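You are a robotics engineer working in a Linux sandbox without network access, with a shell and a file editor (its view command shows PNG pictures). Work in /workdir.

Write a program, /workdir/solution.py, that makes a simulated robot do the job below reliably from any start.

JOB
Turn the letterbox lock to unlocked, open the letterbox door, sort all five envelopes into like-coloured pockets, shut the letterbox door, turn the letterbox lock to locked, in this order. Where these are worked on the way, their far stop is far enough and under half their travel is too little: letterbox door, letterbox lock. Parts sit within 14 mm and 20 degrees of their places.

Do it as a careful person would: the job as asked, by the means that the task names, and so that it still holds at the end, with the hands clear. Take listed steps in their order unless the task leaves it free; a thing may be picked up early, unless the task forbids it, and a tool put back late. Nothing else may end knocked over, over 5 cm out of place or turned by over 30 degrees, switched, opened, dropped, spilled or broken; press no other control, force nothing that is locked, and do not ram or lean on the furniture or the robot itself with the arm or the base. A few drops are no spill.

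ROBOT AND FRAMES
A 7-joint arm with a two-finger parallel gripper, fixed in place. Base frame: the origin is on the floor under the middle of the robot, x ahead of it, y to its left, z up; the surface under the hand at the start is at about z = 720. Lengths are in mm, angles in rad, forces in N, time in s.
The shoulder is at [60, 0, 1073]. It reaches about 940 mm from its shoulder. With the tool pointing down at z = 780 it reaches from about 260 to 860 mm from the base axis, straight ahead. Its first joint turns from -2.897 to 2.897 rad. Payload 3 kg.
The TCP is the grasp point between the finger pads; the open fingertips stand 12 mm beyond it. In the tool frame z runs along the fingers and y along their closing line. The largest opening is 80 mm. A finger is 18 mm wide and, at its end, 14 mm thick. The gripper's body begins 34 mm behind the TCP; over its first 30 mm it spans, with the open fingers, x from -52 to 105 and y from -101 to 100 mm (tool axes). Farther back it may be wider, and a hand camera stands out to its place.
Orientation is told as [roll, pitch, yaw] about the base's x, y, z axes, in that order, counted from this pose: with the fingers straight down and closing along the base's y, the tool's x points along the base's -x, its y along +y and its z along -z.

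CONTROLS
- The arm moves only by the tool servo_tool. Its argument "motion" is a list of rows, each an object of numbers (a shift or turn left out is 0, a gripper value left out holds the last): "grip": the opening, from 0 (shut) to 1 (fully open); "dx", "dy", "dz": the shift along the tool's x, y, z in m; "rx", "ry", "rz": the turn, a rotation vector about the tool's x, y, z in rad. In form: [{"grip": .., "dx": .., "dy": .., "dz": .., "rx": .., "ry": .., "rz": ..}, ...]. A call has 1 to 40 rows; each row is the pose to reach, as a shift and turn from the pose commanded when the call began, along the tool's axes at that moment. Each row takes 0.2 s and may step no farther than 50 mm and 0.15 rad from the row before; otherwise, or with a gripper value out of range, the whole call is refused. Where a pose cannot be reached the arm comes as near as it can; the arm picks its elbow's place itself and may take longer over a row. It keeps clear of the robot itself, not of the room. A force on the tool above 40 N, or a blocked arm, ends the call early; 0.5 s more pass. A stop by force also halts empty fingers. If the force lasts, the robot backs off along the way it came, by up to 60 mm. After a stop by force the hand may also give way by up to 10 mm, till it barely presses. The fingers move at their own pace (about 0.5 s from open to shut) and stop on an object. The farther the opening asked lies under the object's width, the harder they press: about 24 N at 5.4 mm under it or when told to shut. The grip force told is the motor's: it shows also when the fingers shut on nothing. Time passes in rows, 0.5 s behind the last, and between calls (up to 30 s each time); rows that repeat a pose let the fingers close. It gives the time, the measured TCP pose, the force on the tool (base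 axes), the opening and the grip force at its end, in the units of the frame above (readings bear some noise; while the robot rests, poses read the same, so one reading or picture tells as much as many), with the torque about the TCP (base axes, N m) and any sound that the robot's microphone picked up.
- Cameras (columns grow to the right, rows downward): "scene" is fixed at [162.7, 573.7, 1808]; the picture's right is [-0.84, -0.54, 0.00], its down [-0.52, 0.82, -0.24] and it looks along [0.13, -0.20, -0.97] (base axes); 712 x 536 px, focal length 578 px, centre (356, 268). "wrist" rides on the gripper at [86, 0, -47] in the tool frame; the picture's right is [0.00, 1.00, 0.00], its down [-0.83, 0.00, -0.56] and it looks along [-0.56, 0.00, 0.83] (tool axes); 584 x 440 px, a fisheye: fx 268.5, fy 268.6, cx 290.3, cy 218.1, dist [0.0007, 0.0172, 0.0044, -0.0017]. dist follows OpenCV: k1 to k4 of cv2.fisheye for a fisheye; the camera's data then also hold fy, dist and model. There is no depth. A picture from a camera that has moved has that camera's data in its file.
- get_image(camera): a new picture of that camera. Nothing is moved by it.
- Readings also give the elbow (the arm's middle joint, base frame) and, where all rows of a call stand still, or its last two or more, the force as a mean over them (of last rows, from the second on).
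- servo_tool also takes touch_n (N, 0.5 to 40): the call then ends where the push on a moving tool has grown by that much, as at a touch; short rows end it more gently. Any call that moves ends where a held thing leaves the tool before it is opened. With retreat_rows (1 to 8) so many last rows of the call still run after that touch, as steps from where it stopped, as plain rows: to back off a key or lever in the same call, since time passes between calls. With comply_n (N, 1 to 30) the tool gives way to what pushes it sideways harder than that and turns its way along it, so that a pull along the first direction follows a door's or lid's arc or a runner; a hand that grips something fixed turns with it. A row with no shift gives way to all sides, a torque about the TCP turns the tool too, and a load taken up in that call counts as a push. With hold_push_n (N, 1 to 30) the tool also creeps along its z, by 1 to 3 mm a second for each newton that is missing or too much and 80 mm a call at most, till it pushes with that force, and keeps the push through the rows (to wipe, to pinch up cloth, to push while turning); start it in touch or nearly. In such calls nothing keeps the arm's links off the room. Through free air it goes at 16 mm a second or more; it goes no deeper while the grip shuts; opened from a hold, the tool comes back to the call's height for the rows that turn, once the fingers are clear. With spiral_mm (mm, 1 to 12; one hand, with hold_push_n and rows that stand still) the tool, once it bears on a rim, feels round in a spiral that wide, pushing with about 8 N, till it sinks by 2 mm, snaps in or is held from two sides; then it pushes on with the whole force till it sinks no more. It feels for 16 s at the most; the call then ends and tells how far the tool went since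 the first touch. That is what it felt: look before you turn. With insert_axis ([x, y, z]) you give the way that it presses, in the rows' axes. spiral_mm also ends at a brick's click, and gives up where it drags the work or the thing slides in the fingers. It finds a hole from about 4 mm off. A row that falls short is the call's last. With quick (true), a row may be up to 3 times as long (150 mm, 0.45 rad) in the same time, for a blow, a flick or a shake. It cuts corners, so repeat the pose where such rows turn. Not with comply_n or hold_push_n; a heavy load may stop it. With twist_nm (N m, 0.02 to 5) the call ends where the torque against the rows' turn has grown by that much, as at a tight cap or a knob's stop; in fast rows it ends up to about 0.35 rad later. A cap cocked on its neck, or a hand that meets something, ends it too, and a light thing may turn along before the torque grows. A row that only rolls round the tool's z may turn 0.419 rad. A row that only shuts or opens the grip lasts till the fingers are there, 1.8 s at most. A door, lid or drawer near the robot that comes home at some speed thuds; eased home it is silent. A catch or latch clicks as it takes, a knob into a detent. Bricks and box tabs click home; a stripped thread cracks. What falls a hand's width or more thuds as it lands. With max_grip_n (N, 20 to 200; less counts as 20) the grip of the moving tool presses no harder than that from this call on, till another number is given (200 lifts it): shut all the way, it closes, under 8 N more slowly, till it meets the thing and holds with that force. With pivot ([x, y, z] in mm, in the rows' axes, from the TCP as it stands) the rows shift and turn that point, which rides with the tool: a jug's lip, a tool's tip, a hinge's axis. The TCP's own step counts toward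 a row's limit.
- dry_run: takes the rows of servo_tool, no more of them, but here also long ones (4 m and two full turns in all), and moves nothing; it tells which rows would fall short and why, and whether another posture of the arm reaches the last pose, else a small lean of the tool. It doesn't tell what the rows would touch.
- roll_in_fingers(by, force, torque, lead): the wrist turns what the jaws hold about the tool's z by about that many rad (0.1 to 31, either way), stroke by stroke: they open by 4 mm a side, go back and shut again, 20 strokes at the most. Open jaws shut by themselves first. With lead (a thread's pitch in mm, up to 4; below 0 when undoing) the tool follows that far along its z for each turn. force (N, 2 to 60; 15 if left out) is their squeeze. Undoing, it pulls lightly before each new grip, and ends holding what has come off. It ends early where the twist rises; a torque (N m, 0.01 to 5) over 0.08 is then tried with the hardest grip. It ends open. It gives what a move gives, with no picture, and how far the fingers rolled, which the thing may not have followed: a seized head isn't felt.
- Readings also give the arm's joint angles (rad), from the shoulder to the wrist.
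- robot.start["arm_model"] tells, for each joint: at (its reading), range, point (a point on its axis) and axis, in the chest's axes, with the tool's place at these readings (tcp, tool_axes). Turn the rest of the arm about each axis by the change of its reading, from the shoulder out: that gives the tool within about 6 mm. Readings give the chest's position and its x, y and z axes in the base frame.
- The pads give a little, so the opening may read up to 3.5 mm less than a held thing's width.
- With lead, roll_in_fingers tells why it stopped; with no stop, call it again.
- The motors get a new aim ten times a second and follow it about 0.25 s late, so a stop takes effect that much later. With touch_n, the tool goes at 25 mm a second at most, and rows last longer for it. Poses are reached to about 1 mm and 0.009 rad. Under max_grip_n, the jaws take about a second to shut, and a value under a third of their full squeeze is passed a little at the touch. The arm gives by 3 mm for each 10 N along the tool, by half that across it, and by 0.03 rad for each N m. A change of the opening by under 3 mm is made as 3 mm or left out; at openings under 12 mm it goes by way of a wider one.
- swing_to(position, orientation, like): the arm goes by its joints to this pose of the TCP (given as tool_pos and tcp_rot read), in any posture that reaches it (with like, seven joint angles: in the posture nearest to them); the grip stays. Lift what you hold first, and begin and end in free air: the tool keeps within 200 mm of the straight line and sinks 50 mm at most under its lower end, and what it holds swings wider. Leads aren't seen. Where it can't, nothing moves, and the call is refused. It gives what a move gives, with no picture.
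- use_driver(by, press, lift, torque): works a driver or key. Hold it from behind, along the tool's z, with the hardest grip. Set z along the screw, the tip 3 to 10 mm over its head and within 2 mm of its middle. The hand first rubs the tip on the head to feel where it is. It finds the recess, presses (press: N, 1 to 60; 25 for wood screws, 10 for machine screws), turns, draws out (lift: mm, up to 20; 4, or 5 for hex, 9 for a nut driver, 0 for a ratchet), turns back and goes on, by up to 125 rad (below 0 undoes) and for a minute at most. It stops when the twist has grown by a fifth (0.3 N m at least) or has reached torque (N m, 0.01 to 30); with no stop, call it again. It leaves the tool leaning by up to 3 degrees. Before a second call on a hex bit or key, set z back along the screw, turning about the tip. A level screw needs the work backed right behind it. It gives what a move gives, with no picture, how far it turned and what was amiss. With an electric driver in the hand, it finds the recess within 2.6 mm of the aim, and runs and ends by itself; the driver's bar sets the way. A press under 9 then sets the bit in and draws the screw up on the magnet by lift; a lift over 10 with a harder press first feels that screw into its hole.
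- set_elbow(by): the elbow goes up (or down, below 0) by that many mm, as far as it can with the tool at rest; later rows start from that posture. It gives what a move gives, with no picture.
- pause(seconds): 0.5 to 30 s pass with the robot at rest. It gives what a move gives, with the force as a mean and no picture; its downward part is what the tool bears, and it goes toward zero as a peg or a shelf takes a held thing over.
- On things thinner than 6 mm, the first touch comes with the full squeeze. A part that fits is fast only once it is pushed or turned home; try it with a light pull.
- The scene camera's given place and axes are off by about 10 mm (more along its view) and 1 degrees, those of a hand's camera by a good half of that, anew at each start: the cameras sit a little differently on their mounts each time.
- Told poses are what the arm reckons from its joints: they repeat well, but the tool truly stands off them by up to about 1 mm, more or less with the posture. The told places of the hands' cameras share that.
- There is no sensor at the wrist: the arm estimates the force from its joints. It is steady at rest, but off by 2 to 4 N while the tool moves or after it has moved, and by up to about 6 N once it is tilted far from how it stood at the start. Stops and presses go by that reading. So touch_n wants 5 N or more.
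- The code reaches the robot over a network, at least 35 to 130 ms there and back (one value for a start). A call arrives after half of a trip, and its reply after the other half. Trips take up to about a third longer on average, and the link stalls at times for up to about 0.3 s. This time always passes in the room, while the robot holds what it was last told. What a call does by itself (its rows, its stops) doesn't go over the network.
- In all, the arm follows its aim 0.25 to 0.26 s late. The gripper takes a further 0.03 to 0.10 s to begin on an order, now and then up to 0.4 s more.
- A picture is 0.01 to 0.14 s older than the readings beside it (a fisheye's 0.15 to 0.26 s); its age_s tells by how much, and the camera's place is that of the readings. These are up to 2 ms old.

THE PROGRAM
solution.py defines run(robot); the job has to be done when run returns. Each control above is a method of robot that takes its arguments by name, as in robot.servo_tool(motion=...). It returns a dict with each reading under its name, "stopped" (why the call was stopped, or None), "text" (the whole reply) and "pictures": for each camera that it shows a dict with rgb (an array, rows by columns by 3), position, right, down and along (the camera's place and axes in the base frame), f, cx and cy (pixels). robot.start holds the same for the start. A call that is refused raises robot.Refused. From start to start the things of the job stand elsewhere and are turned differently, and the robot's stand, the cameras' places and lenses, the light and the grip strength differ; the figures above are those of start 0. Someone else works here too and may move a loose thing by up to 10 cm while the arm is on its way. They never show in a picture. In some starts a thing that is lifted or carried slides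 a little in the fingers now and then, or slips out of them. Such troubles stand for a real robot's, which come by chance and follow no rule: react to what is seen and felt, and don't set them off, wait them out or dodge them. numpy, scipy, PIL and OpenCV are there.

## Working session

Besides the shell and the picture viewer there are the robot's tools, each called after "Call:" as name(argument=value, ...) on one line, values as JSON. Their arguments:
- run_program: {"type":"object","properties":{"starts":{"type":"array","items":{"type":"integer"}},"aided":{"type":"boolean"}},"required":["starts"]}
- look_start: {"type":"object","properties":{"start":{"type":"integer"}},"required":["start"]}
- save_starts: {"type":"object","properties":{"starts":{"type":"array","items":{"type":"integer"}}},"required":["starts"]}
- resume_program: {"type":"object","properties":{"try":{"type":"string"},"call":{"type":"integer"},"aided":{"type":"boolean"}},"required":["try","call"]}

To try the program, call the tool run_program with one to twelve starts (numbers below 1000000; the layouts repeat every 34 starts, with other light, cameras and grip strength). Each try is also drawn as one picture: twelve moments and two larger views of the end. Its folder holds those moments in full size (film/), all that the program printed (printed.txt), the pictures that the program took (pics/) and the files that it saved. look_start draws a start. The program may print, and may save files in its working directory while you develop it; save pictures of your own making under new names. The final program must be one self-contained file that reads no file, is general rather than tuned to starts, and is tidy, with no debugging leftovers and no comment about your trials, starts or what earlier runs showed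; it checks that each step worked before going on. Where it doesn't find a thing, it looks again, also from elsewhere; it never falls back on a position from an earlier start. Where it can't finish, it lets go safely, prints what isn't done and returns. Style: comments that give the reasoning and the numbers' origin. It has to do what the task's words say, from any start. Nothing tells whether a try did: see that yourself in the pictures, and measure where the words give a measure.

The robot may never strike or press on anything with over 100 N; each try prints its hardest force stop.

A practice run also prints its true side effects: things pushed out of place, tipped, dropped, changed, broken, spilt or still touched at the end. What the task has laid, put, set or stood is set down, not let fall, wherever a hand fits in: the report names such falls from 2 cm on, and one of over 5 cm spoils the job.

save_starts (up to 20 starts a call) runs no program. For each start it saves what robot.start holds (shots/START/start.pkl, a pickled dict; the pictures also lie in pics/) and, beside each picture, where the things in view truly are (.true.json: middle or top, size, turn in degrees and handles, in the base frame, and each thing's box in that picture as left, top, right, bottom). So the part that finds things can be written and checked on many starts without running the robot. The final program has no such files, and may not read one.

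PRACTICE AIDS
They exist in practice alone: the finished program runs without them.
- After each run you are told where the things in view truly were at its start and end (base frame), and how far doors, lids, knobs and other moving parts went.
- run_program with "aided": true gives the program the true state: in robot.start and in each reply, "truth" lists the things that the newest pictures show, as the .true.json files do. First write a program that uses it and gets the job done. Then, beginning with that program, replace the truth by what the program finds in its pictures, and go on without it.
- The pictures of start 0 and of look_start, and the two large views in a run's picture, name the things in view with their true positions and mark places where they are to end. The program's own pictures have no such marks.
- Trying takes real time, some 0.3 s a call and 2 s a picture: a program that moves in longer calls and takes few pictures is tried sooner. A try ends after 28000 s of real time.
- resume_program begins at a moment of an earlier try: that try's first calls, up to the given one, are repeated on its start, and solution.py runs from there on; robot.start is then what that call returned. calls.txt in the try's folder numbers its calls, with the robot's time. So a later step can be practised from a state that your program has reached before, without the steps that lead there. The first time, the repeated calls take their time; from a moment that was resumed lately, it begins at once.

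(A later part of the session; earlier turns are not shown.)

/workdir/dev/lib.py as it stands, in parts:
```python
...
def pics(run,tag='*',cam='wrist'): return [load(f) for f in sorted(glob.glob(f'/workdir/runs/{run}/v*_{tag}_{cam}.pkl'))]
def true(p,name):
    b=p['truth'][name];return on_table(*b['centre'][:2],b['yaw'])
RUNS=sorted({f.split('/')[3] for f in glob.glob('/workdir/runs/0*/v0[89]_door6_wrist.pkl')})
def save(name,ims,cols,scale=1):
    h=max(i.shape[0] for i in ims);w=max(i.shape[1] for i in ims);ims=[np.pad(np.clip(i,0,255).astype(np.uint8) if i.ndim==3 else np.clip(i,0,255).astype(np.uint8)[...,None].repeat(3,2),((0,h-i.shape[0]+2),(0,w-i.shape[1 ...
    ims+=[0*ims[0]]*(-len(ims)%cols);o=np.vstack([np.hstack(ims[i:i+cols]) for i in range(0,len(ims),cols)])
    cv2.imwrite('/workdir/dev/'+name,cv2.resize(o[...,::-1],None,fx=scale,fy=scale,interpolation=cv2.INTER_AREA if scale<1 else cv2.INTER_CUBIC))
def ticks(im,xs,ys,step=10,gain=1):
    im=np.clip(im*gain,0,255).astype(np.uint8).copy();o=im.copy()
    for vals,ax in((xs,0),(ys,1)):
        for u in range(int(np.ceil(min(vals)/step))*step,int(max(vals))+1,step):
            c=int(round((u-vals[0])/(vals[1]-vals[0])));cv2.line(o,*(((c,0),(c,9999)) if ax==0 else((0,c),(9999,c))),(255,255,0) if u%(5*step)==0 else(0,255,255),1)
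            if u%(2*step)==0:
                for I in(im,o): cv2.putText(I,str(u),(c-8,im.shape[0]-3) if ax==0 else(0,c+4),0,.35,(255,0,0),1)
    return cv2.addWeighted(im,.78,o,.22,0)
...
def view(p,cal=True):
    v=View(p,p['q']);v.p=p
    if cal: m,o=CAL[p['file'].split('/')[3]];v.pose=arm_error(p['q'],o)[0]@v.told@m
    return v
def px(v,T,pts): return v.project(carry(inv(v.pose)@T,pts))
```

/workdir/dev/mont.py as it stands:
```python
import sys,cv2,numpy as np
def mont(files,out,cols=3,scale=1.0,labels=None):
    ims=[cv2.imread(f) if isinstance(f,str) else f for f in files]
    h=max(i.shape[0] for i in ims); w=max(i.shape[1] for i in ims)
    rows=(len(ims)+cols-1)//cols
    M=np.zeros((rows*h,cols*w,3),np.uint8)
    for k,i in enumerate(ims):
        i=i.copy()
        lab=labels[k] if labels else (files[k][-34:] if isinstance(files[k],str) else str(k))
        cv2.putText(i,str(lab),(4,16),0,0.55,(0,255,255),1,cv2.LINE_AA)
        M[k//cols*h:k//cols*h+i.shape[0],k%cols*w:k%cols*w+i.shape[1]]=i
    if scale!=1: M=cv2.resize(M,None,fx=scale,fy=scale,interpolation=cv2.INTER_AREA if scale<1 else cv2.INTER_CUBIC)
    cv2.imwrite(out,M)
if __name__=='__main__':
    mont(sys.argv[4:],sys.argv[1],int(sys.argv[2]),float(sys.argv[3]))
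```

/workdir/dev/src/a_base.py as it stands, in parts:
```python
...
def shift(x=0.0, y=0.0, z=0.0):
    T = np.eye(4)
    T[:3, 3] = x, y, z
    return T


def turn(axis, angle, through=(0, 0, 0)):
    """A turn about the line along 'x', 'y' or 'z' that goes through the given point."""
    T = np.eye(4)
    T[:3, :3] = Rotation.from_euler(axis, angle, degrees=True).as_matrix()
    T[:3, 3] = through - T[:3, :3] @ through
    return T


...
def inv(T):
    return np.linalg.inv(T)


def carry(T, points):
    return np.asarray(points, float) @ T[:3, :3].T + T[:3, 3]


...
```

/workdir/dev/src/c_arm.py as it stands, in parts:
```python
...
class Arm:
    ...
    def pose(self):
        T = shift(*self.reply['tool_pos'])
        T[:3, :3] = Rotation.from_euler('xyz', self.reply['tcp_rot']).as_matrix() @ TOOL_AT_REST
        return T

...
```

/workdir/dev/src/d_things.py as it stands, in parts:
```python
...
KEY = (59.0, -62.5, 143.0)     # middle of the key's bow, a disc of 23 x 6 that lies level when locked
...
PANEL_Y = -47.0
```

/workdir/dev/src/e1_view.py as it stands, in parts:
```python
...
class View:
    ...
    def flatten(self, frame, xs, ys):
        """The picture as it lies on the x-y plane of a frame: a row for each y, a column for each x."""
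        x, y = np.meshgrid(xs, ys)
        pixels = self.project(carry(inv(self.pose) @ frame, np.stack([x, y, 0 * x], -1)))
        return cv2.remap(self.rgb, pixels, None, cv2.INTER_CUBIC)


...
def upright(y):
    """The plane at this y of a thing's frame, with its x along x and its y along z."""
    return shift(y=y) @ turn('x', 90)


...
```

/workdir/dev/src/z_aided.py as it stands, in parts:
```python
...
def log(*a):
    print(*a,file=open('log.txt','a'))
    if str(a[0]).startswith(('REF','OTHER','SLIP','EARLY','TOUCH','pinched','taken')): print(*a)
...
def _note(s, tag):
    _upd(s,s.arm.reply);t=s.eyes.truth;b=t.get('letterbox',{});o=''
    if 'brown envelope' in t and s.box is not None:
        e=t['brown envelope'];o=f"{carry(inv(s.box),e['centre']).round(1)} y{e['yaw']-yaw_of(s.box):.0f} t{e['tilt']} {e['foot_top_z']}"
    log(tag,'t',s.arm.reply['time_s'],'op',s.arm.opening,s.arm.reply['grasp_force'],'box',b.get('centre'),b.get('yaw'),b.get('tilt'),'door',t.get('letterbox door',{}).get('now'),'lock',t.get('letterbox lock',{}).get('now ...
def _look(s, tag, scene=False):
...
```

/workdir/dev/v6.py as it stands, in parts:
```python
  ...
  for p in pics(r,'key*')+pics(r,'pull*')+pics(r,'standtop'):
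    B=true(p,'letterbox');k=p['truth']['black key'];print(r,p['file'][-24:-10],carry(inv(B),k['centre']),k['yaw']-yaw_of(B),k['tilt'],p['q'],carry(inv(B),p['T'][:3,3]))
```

View /workdir/dev/m1.png

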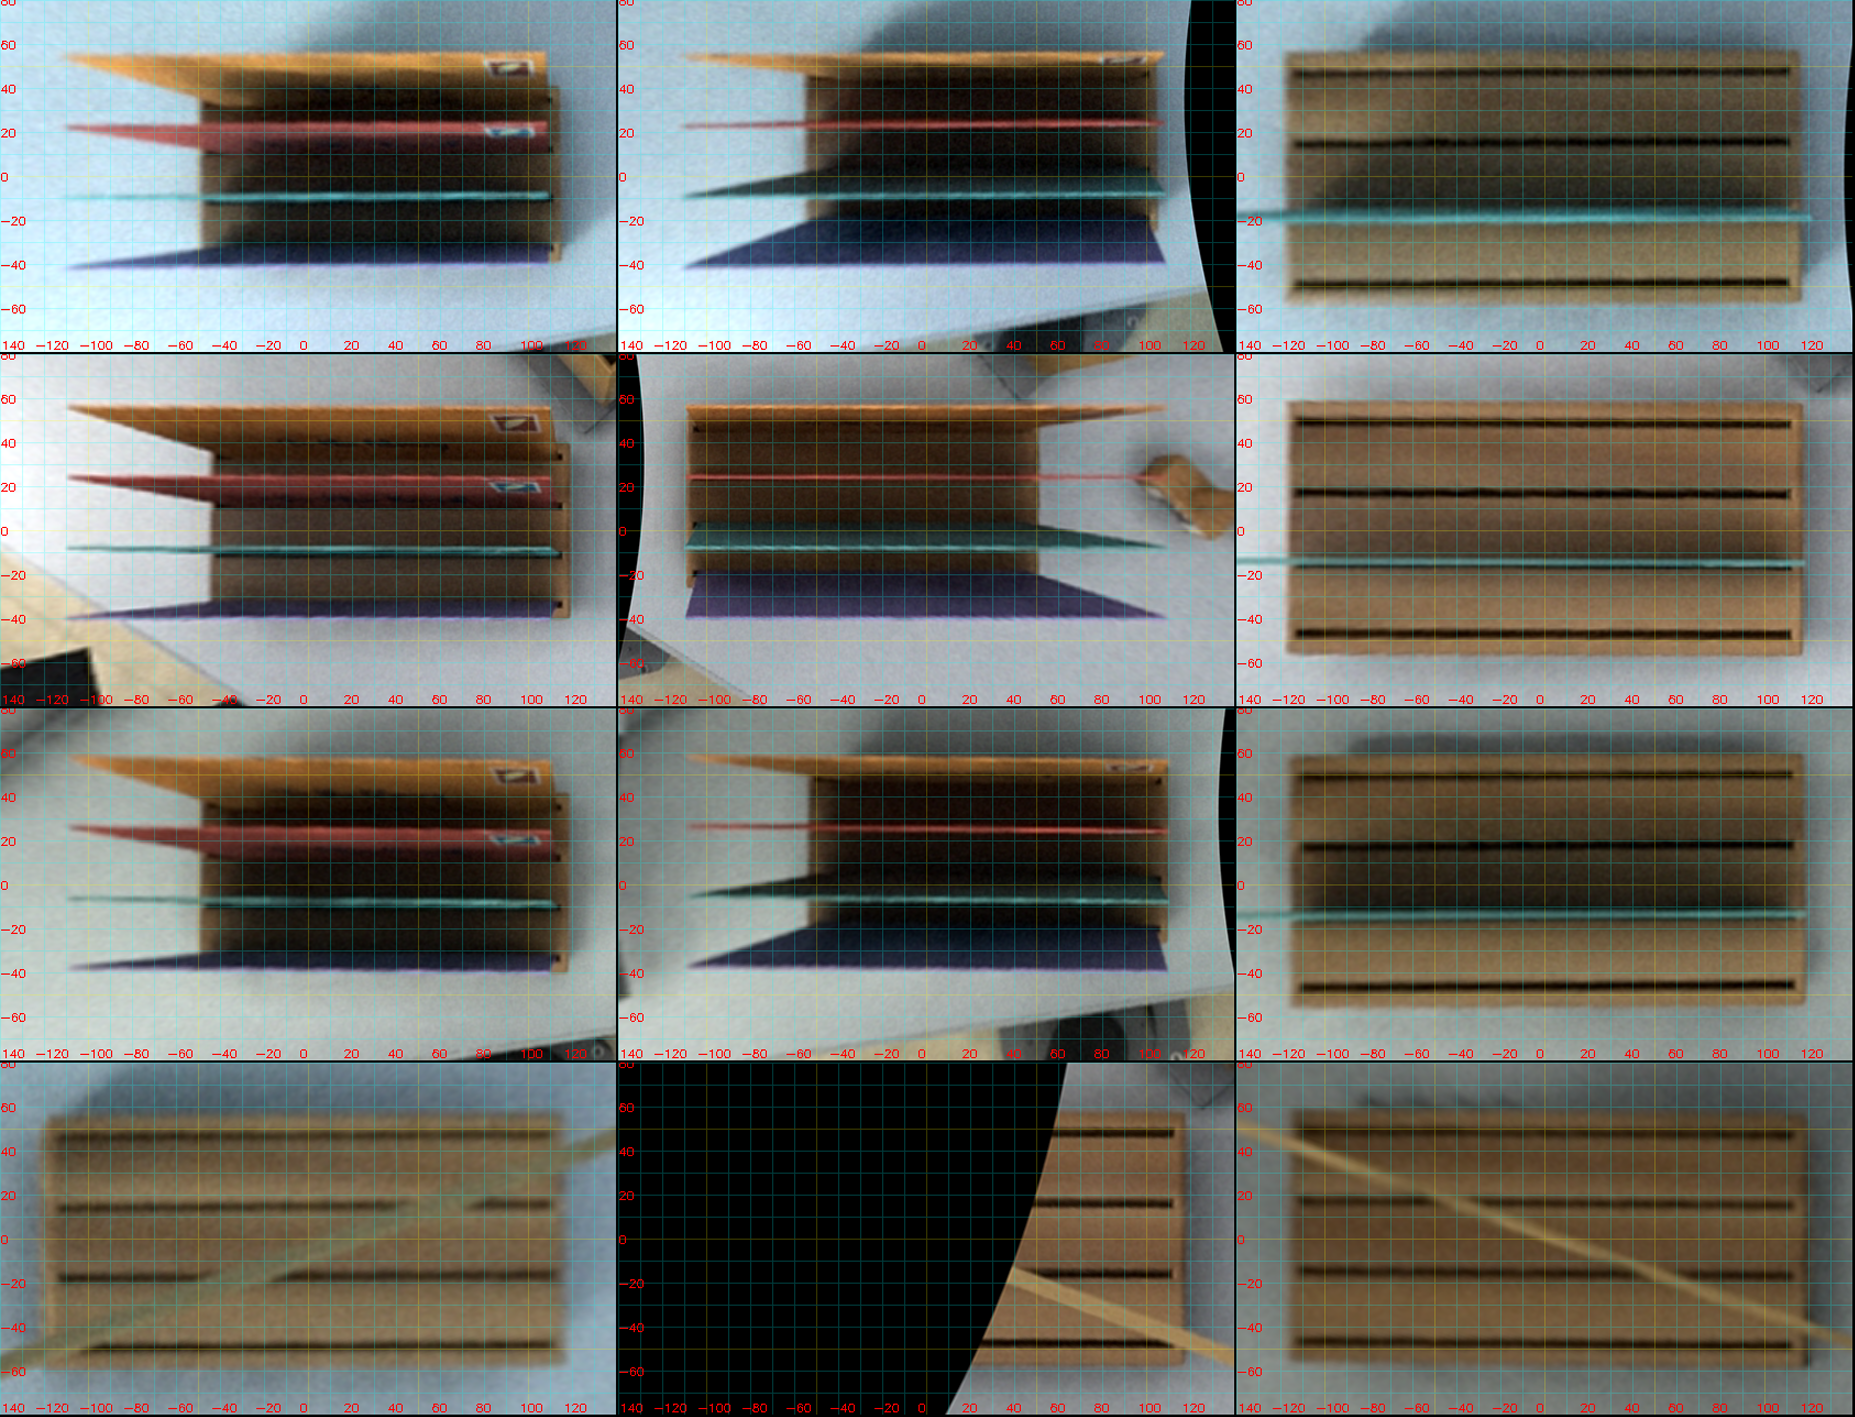

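```bash
cd /workdir/dev; cat > w5.py <<'E'
exec(open('lib.py').read())
xs=np.arange(-135,135,.6);zs=np.arange(305,-15,-.6);ims=[]
for tag in('open','empty'):
  for r in RUNS[:4]:
    p=pics(r,tag)[0];v=view(p);B=true(p,'letterbox')
    a=v.flatten(B@upright(-50),xs,zs);a=a/a.mean()*110
    ims.append(ticks(a,xs,zs) if r==RUNS[0] else a)
    print(r,tag,carry(inv(B),v.pose[:3,3]),p['truth']['letterbox door']['now'])
save('m1.png',ims,4,1.05)
E
python w5.py
```

```text
028_start15 open [  13.6 -269.8  220.9] 112.0
028_start16 open [  12.  -260.8  220. ] 112.0
028_start17 open [   9.1 -265.4  214.3] 112.0
028_start18 open [  12.3 -274.1  224.6] 112.0
028_start15 empty [  14.7 -269.5  221.2] 111.7
028_start16 empty [  11.5 -261.3  219.5] 111.9
028_start17 empty [   9.3 -265.7  212.9] 111.8
028_start18 empty [  13.2 -273.8  224.2] 111.7
```

View /workdir/dev/m1.png

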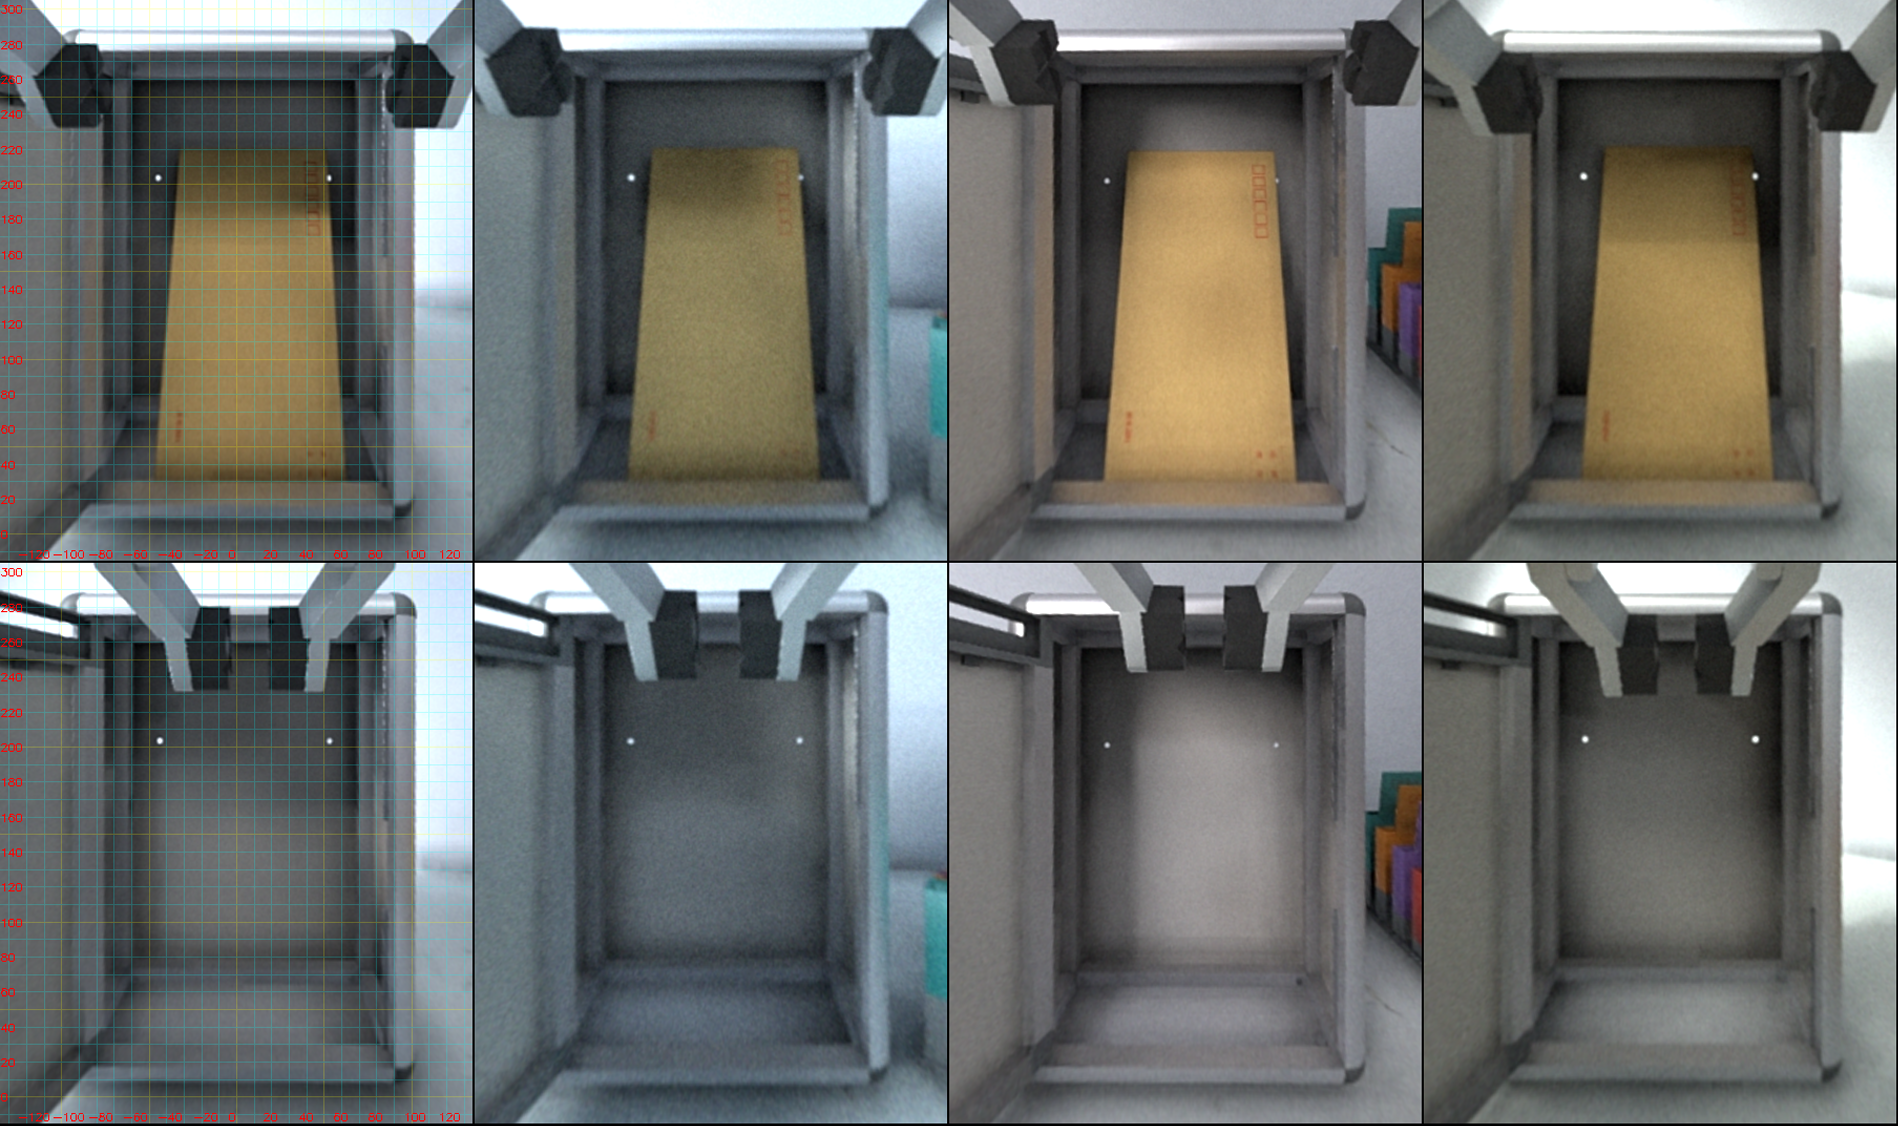

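```bash
cd /workdir/dev; cat > w6.py <<'E'
exec(open('lib.py').read())
xs=np.arange(-125,125,.4);zs=np.arange(305,-15,-.4);ims=[]
for y in(-50,47):
  A=[]
  for r in RUNS[:7]:
    p=pics(r,'empty')[0];v=view(p);B=true(p,'letterbox')
    a=np.log(v.flatten(B@upright(y),xs,zs).mean(2)+8);A.append(a-cv2.GaussianBlur(a,(0,0),12))
  ims.append(ticks(np.dstack([128+np.median(A,0)*500]*3),xs,zs))
save('m1.png',ims,2,1.4)
ims=[]
for r in RUNS[:4]:
  for p in pics(r,'key')[:1]+pics(r,'keyleft')[:1]+pics(r,'pull')+pics(r,'keyleft')[-1:]+pics(r,'door[013]'):
    v=view(p);B=true(p,'letterbox');c=px(v,B,[KEY])[0];k=p['truth']['black key']
    M=np.array([[4,0,130-4*c[0]],[0,4,130-4*c[1]]]);im=cv2.warpAffine(v.rgb*1.5,M,(260,260),flags=cv2.INTER_CUBIC);im=np.clip(im,0,255).astype(np.uint8)
    a=p['truth']['letterbox lock']['now'];t=np.radians(np.arange(0,360,15))
    for q in px(v,B@turn('y',a,KEY)@shift(*KEY),np.c_[11.5*np.cos(t),11.5*np.sin(t),0*t]): cv2.circle(im,tuple((M@[*q,1]).round().astype(int).tolist()),1,(255,255,0),-1)
    cv2.putText(im,f"{p['tag']} {a} {carry(inv(B),k['centre']).round()}",(2,12),0,.4,(255,0,0));ims.append(im)
save('m2.png',ims,7,1)
E
python w6.py
```

```text
(no output)
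```

View /workdir/dev/m1.png

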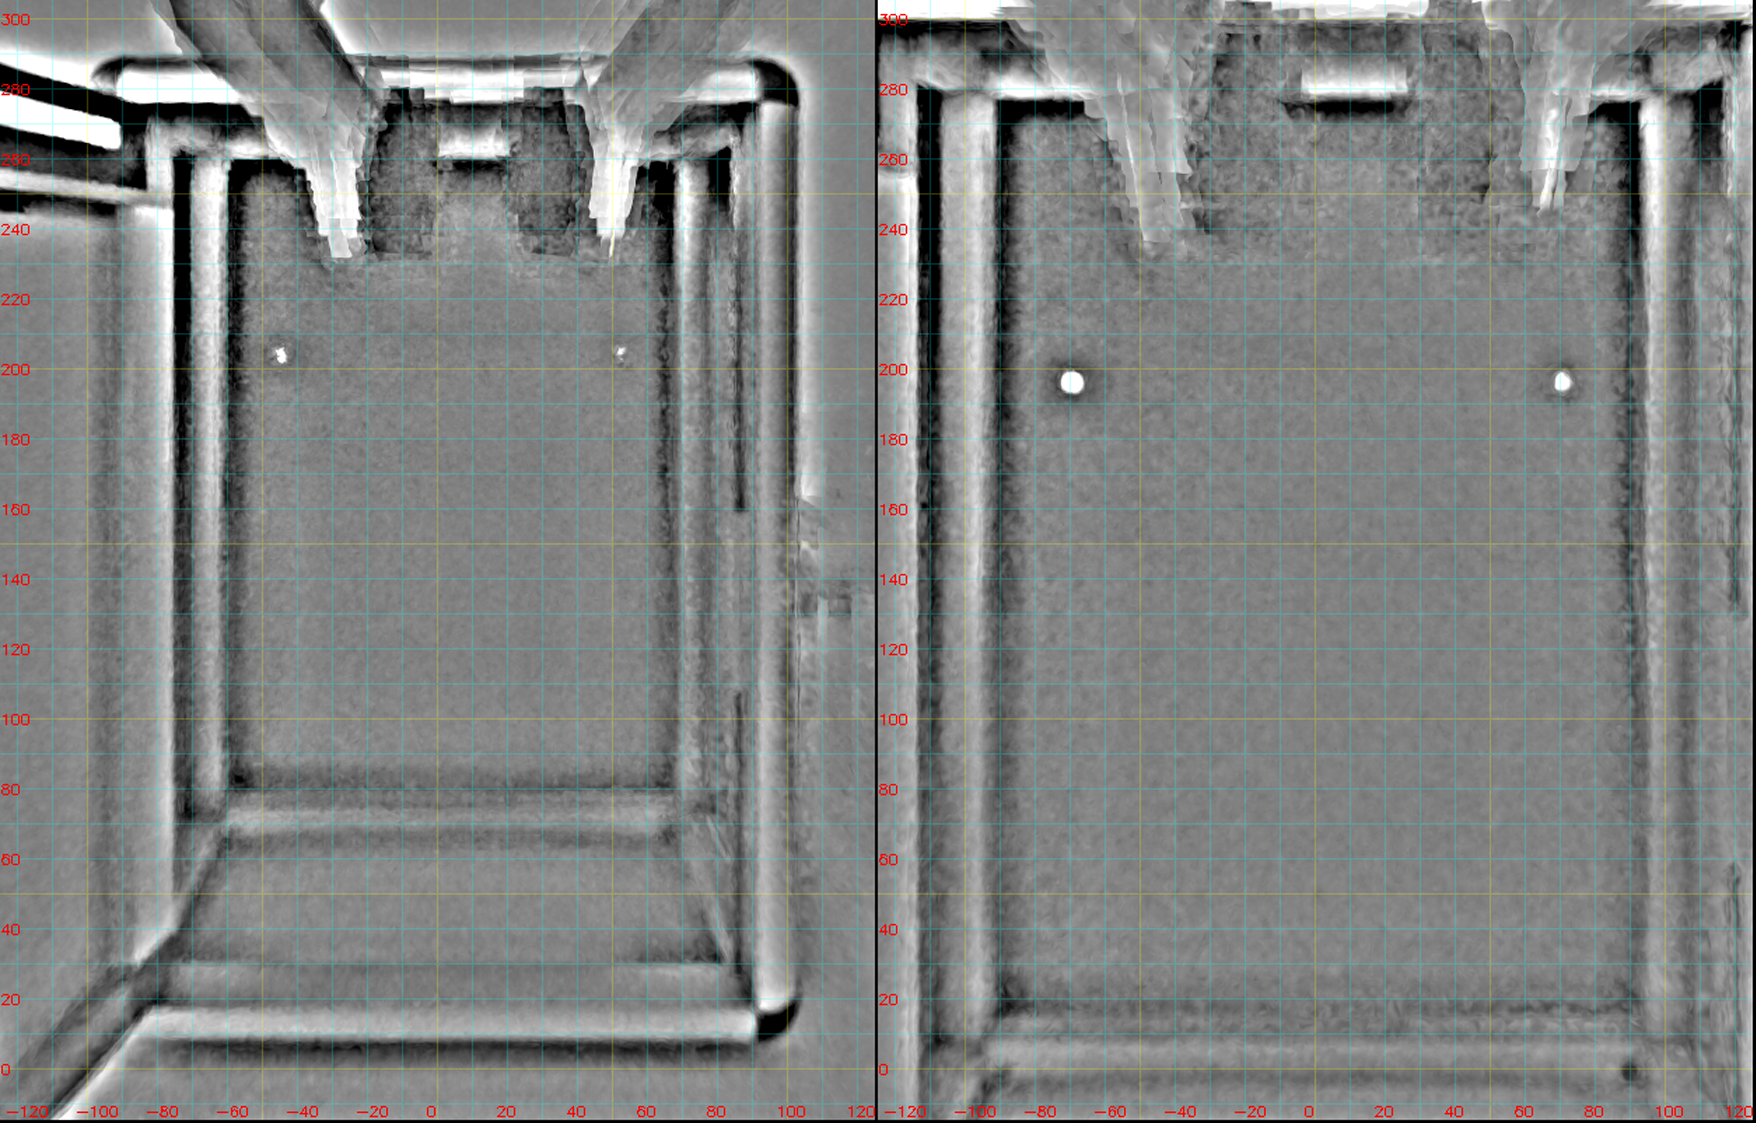

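View /workdir/dev/m2.png

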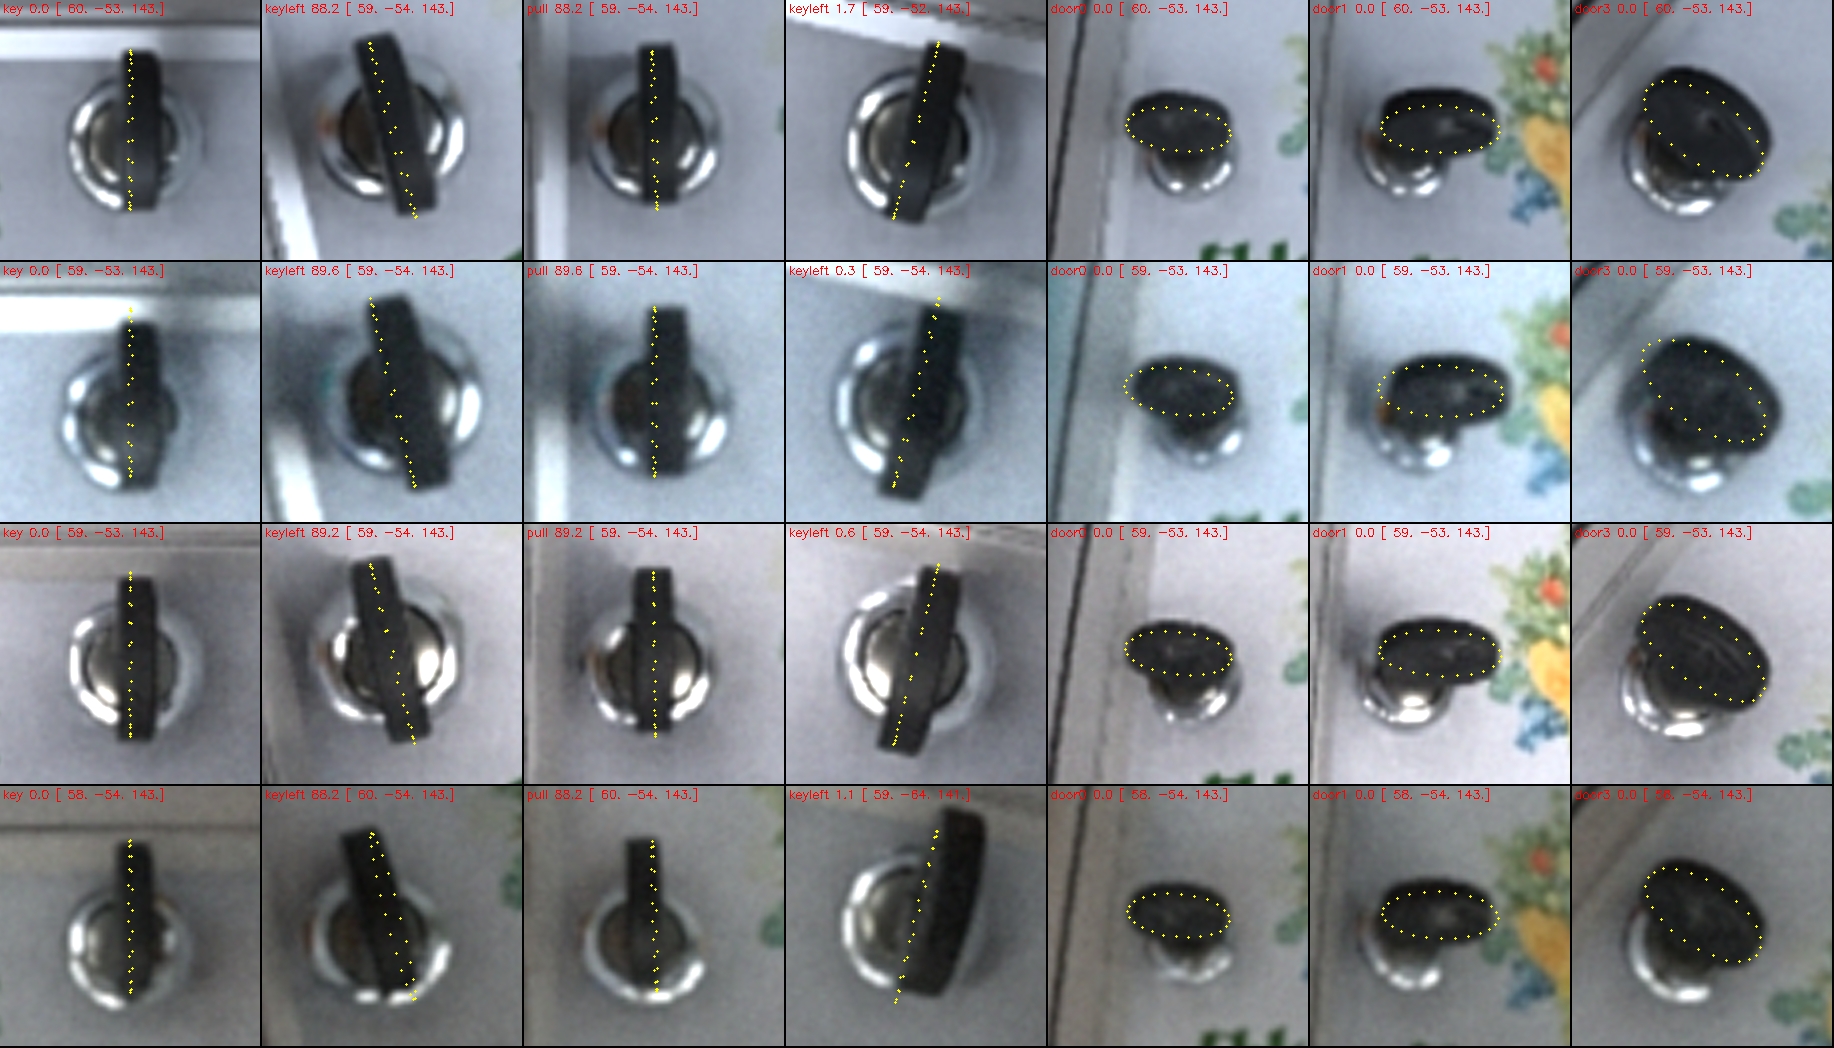

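```bash
cd /workdir/dev; cat > w7.py <<'E'
exec(open('lib.py').read())
xs=np.arange(-80,80,.125);zs=np.arange(215,100,-.125);A=[]
for r in RUNS[:8]:
    ps=pics(r,'door[0356]');B=true(ps[-1],'letterbox');vs=[view(p) for p in ps]
    a=np.mean([v.flatten(B@upright(PANEL_Y),xs,zs) for v in vs],0);a=a/np.percentile(a,80,(0,1))*200
    if A:
        w=cv2.findTransformECC(A[0][...,0].astype(np.float32),a[...,0].astype(np.float32),np.eye(2,3,dtype=np.float32),cv2.MOTION_TRANSLATION)[1];print(r,w[:,2]*.125*[1,-1]);S.append(w[:,2])
    else: S=[np.zeros(2)]
    A.append(a)
S=np.array(S)-np.mean(S,0)
M=np.mean([cv2.warpAffine(a,np.c_[np.eye(2),-s],a.shape[1::-1],borderMode=1) for a,s in zip(A,S)],0)
save('m1.png',[ticks(M,xs,zs,5)],1,1.2)
E
python w7.py
```

```text
028_start16 [-1.8  0.6]
028_start17 [-0.2  1. ]
028_start18 [0.4 0.7]
028_start19 [1.3 0.5]
028_start20 [-0.2  0.6]
028_start21 [1.2 0.2]
028_start4 [-0.4  0. ]
```

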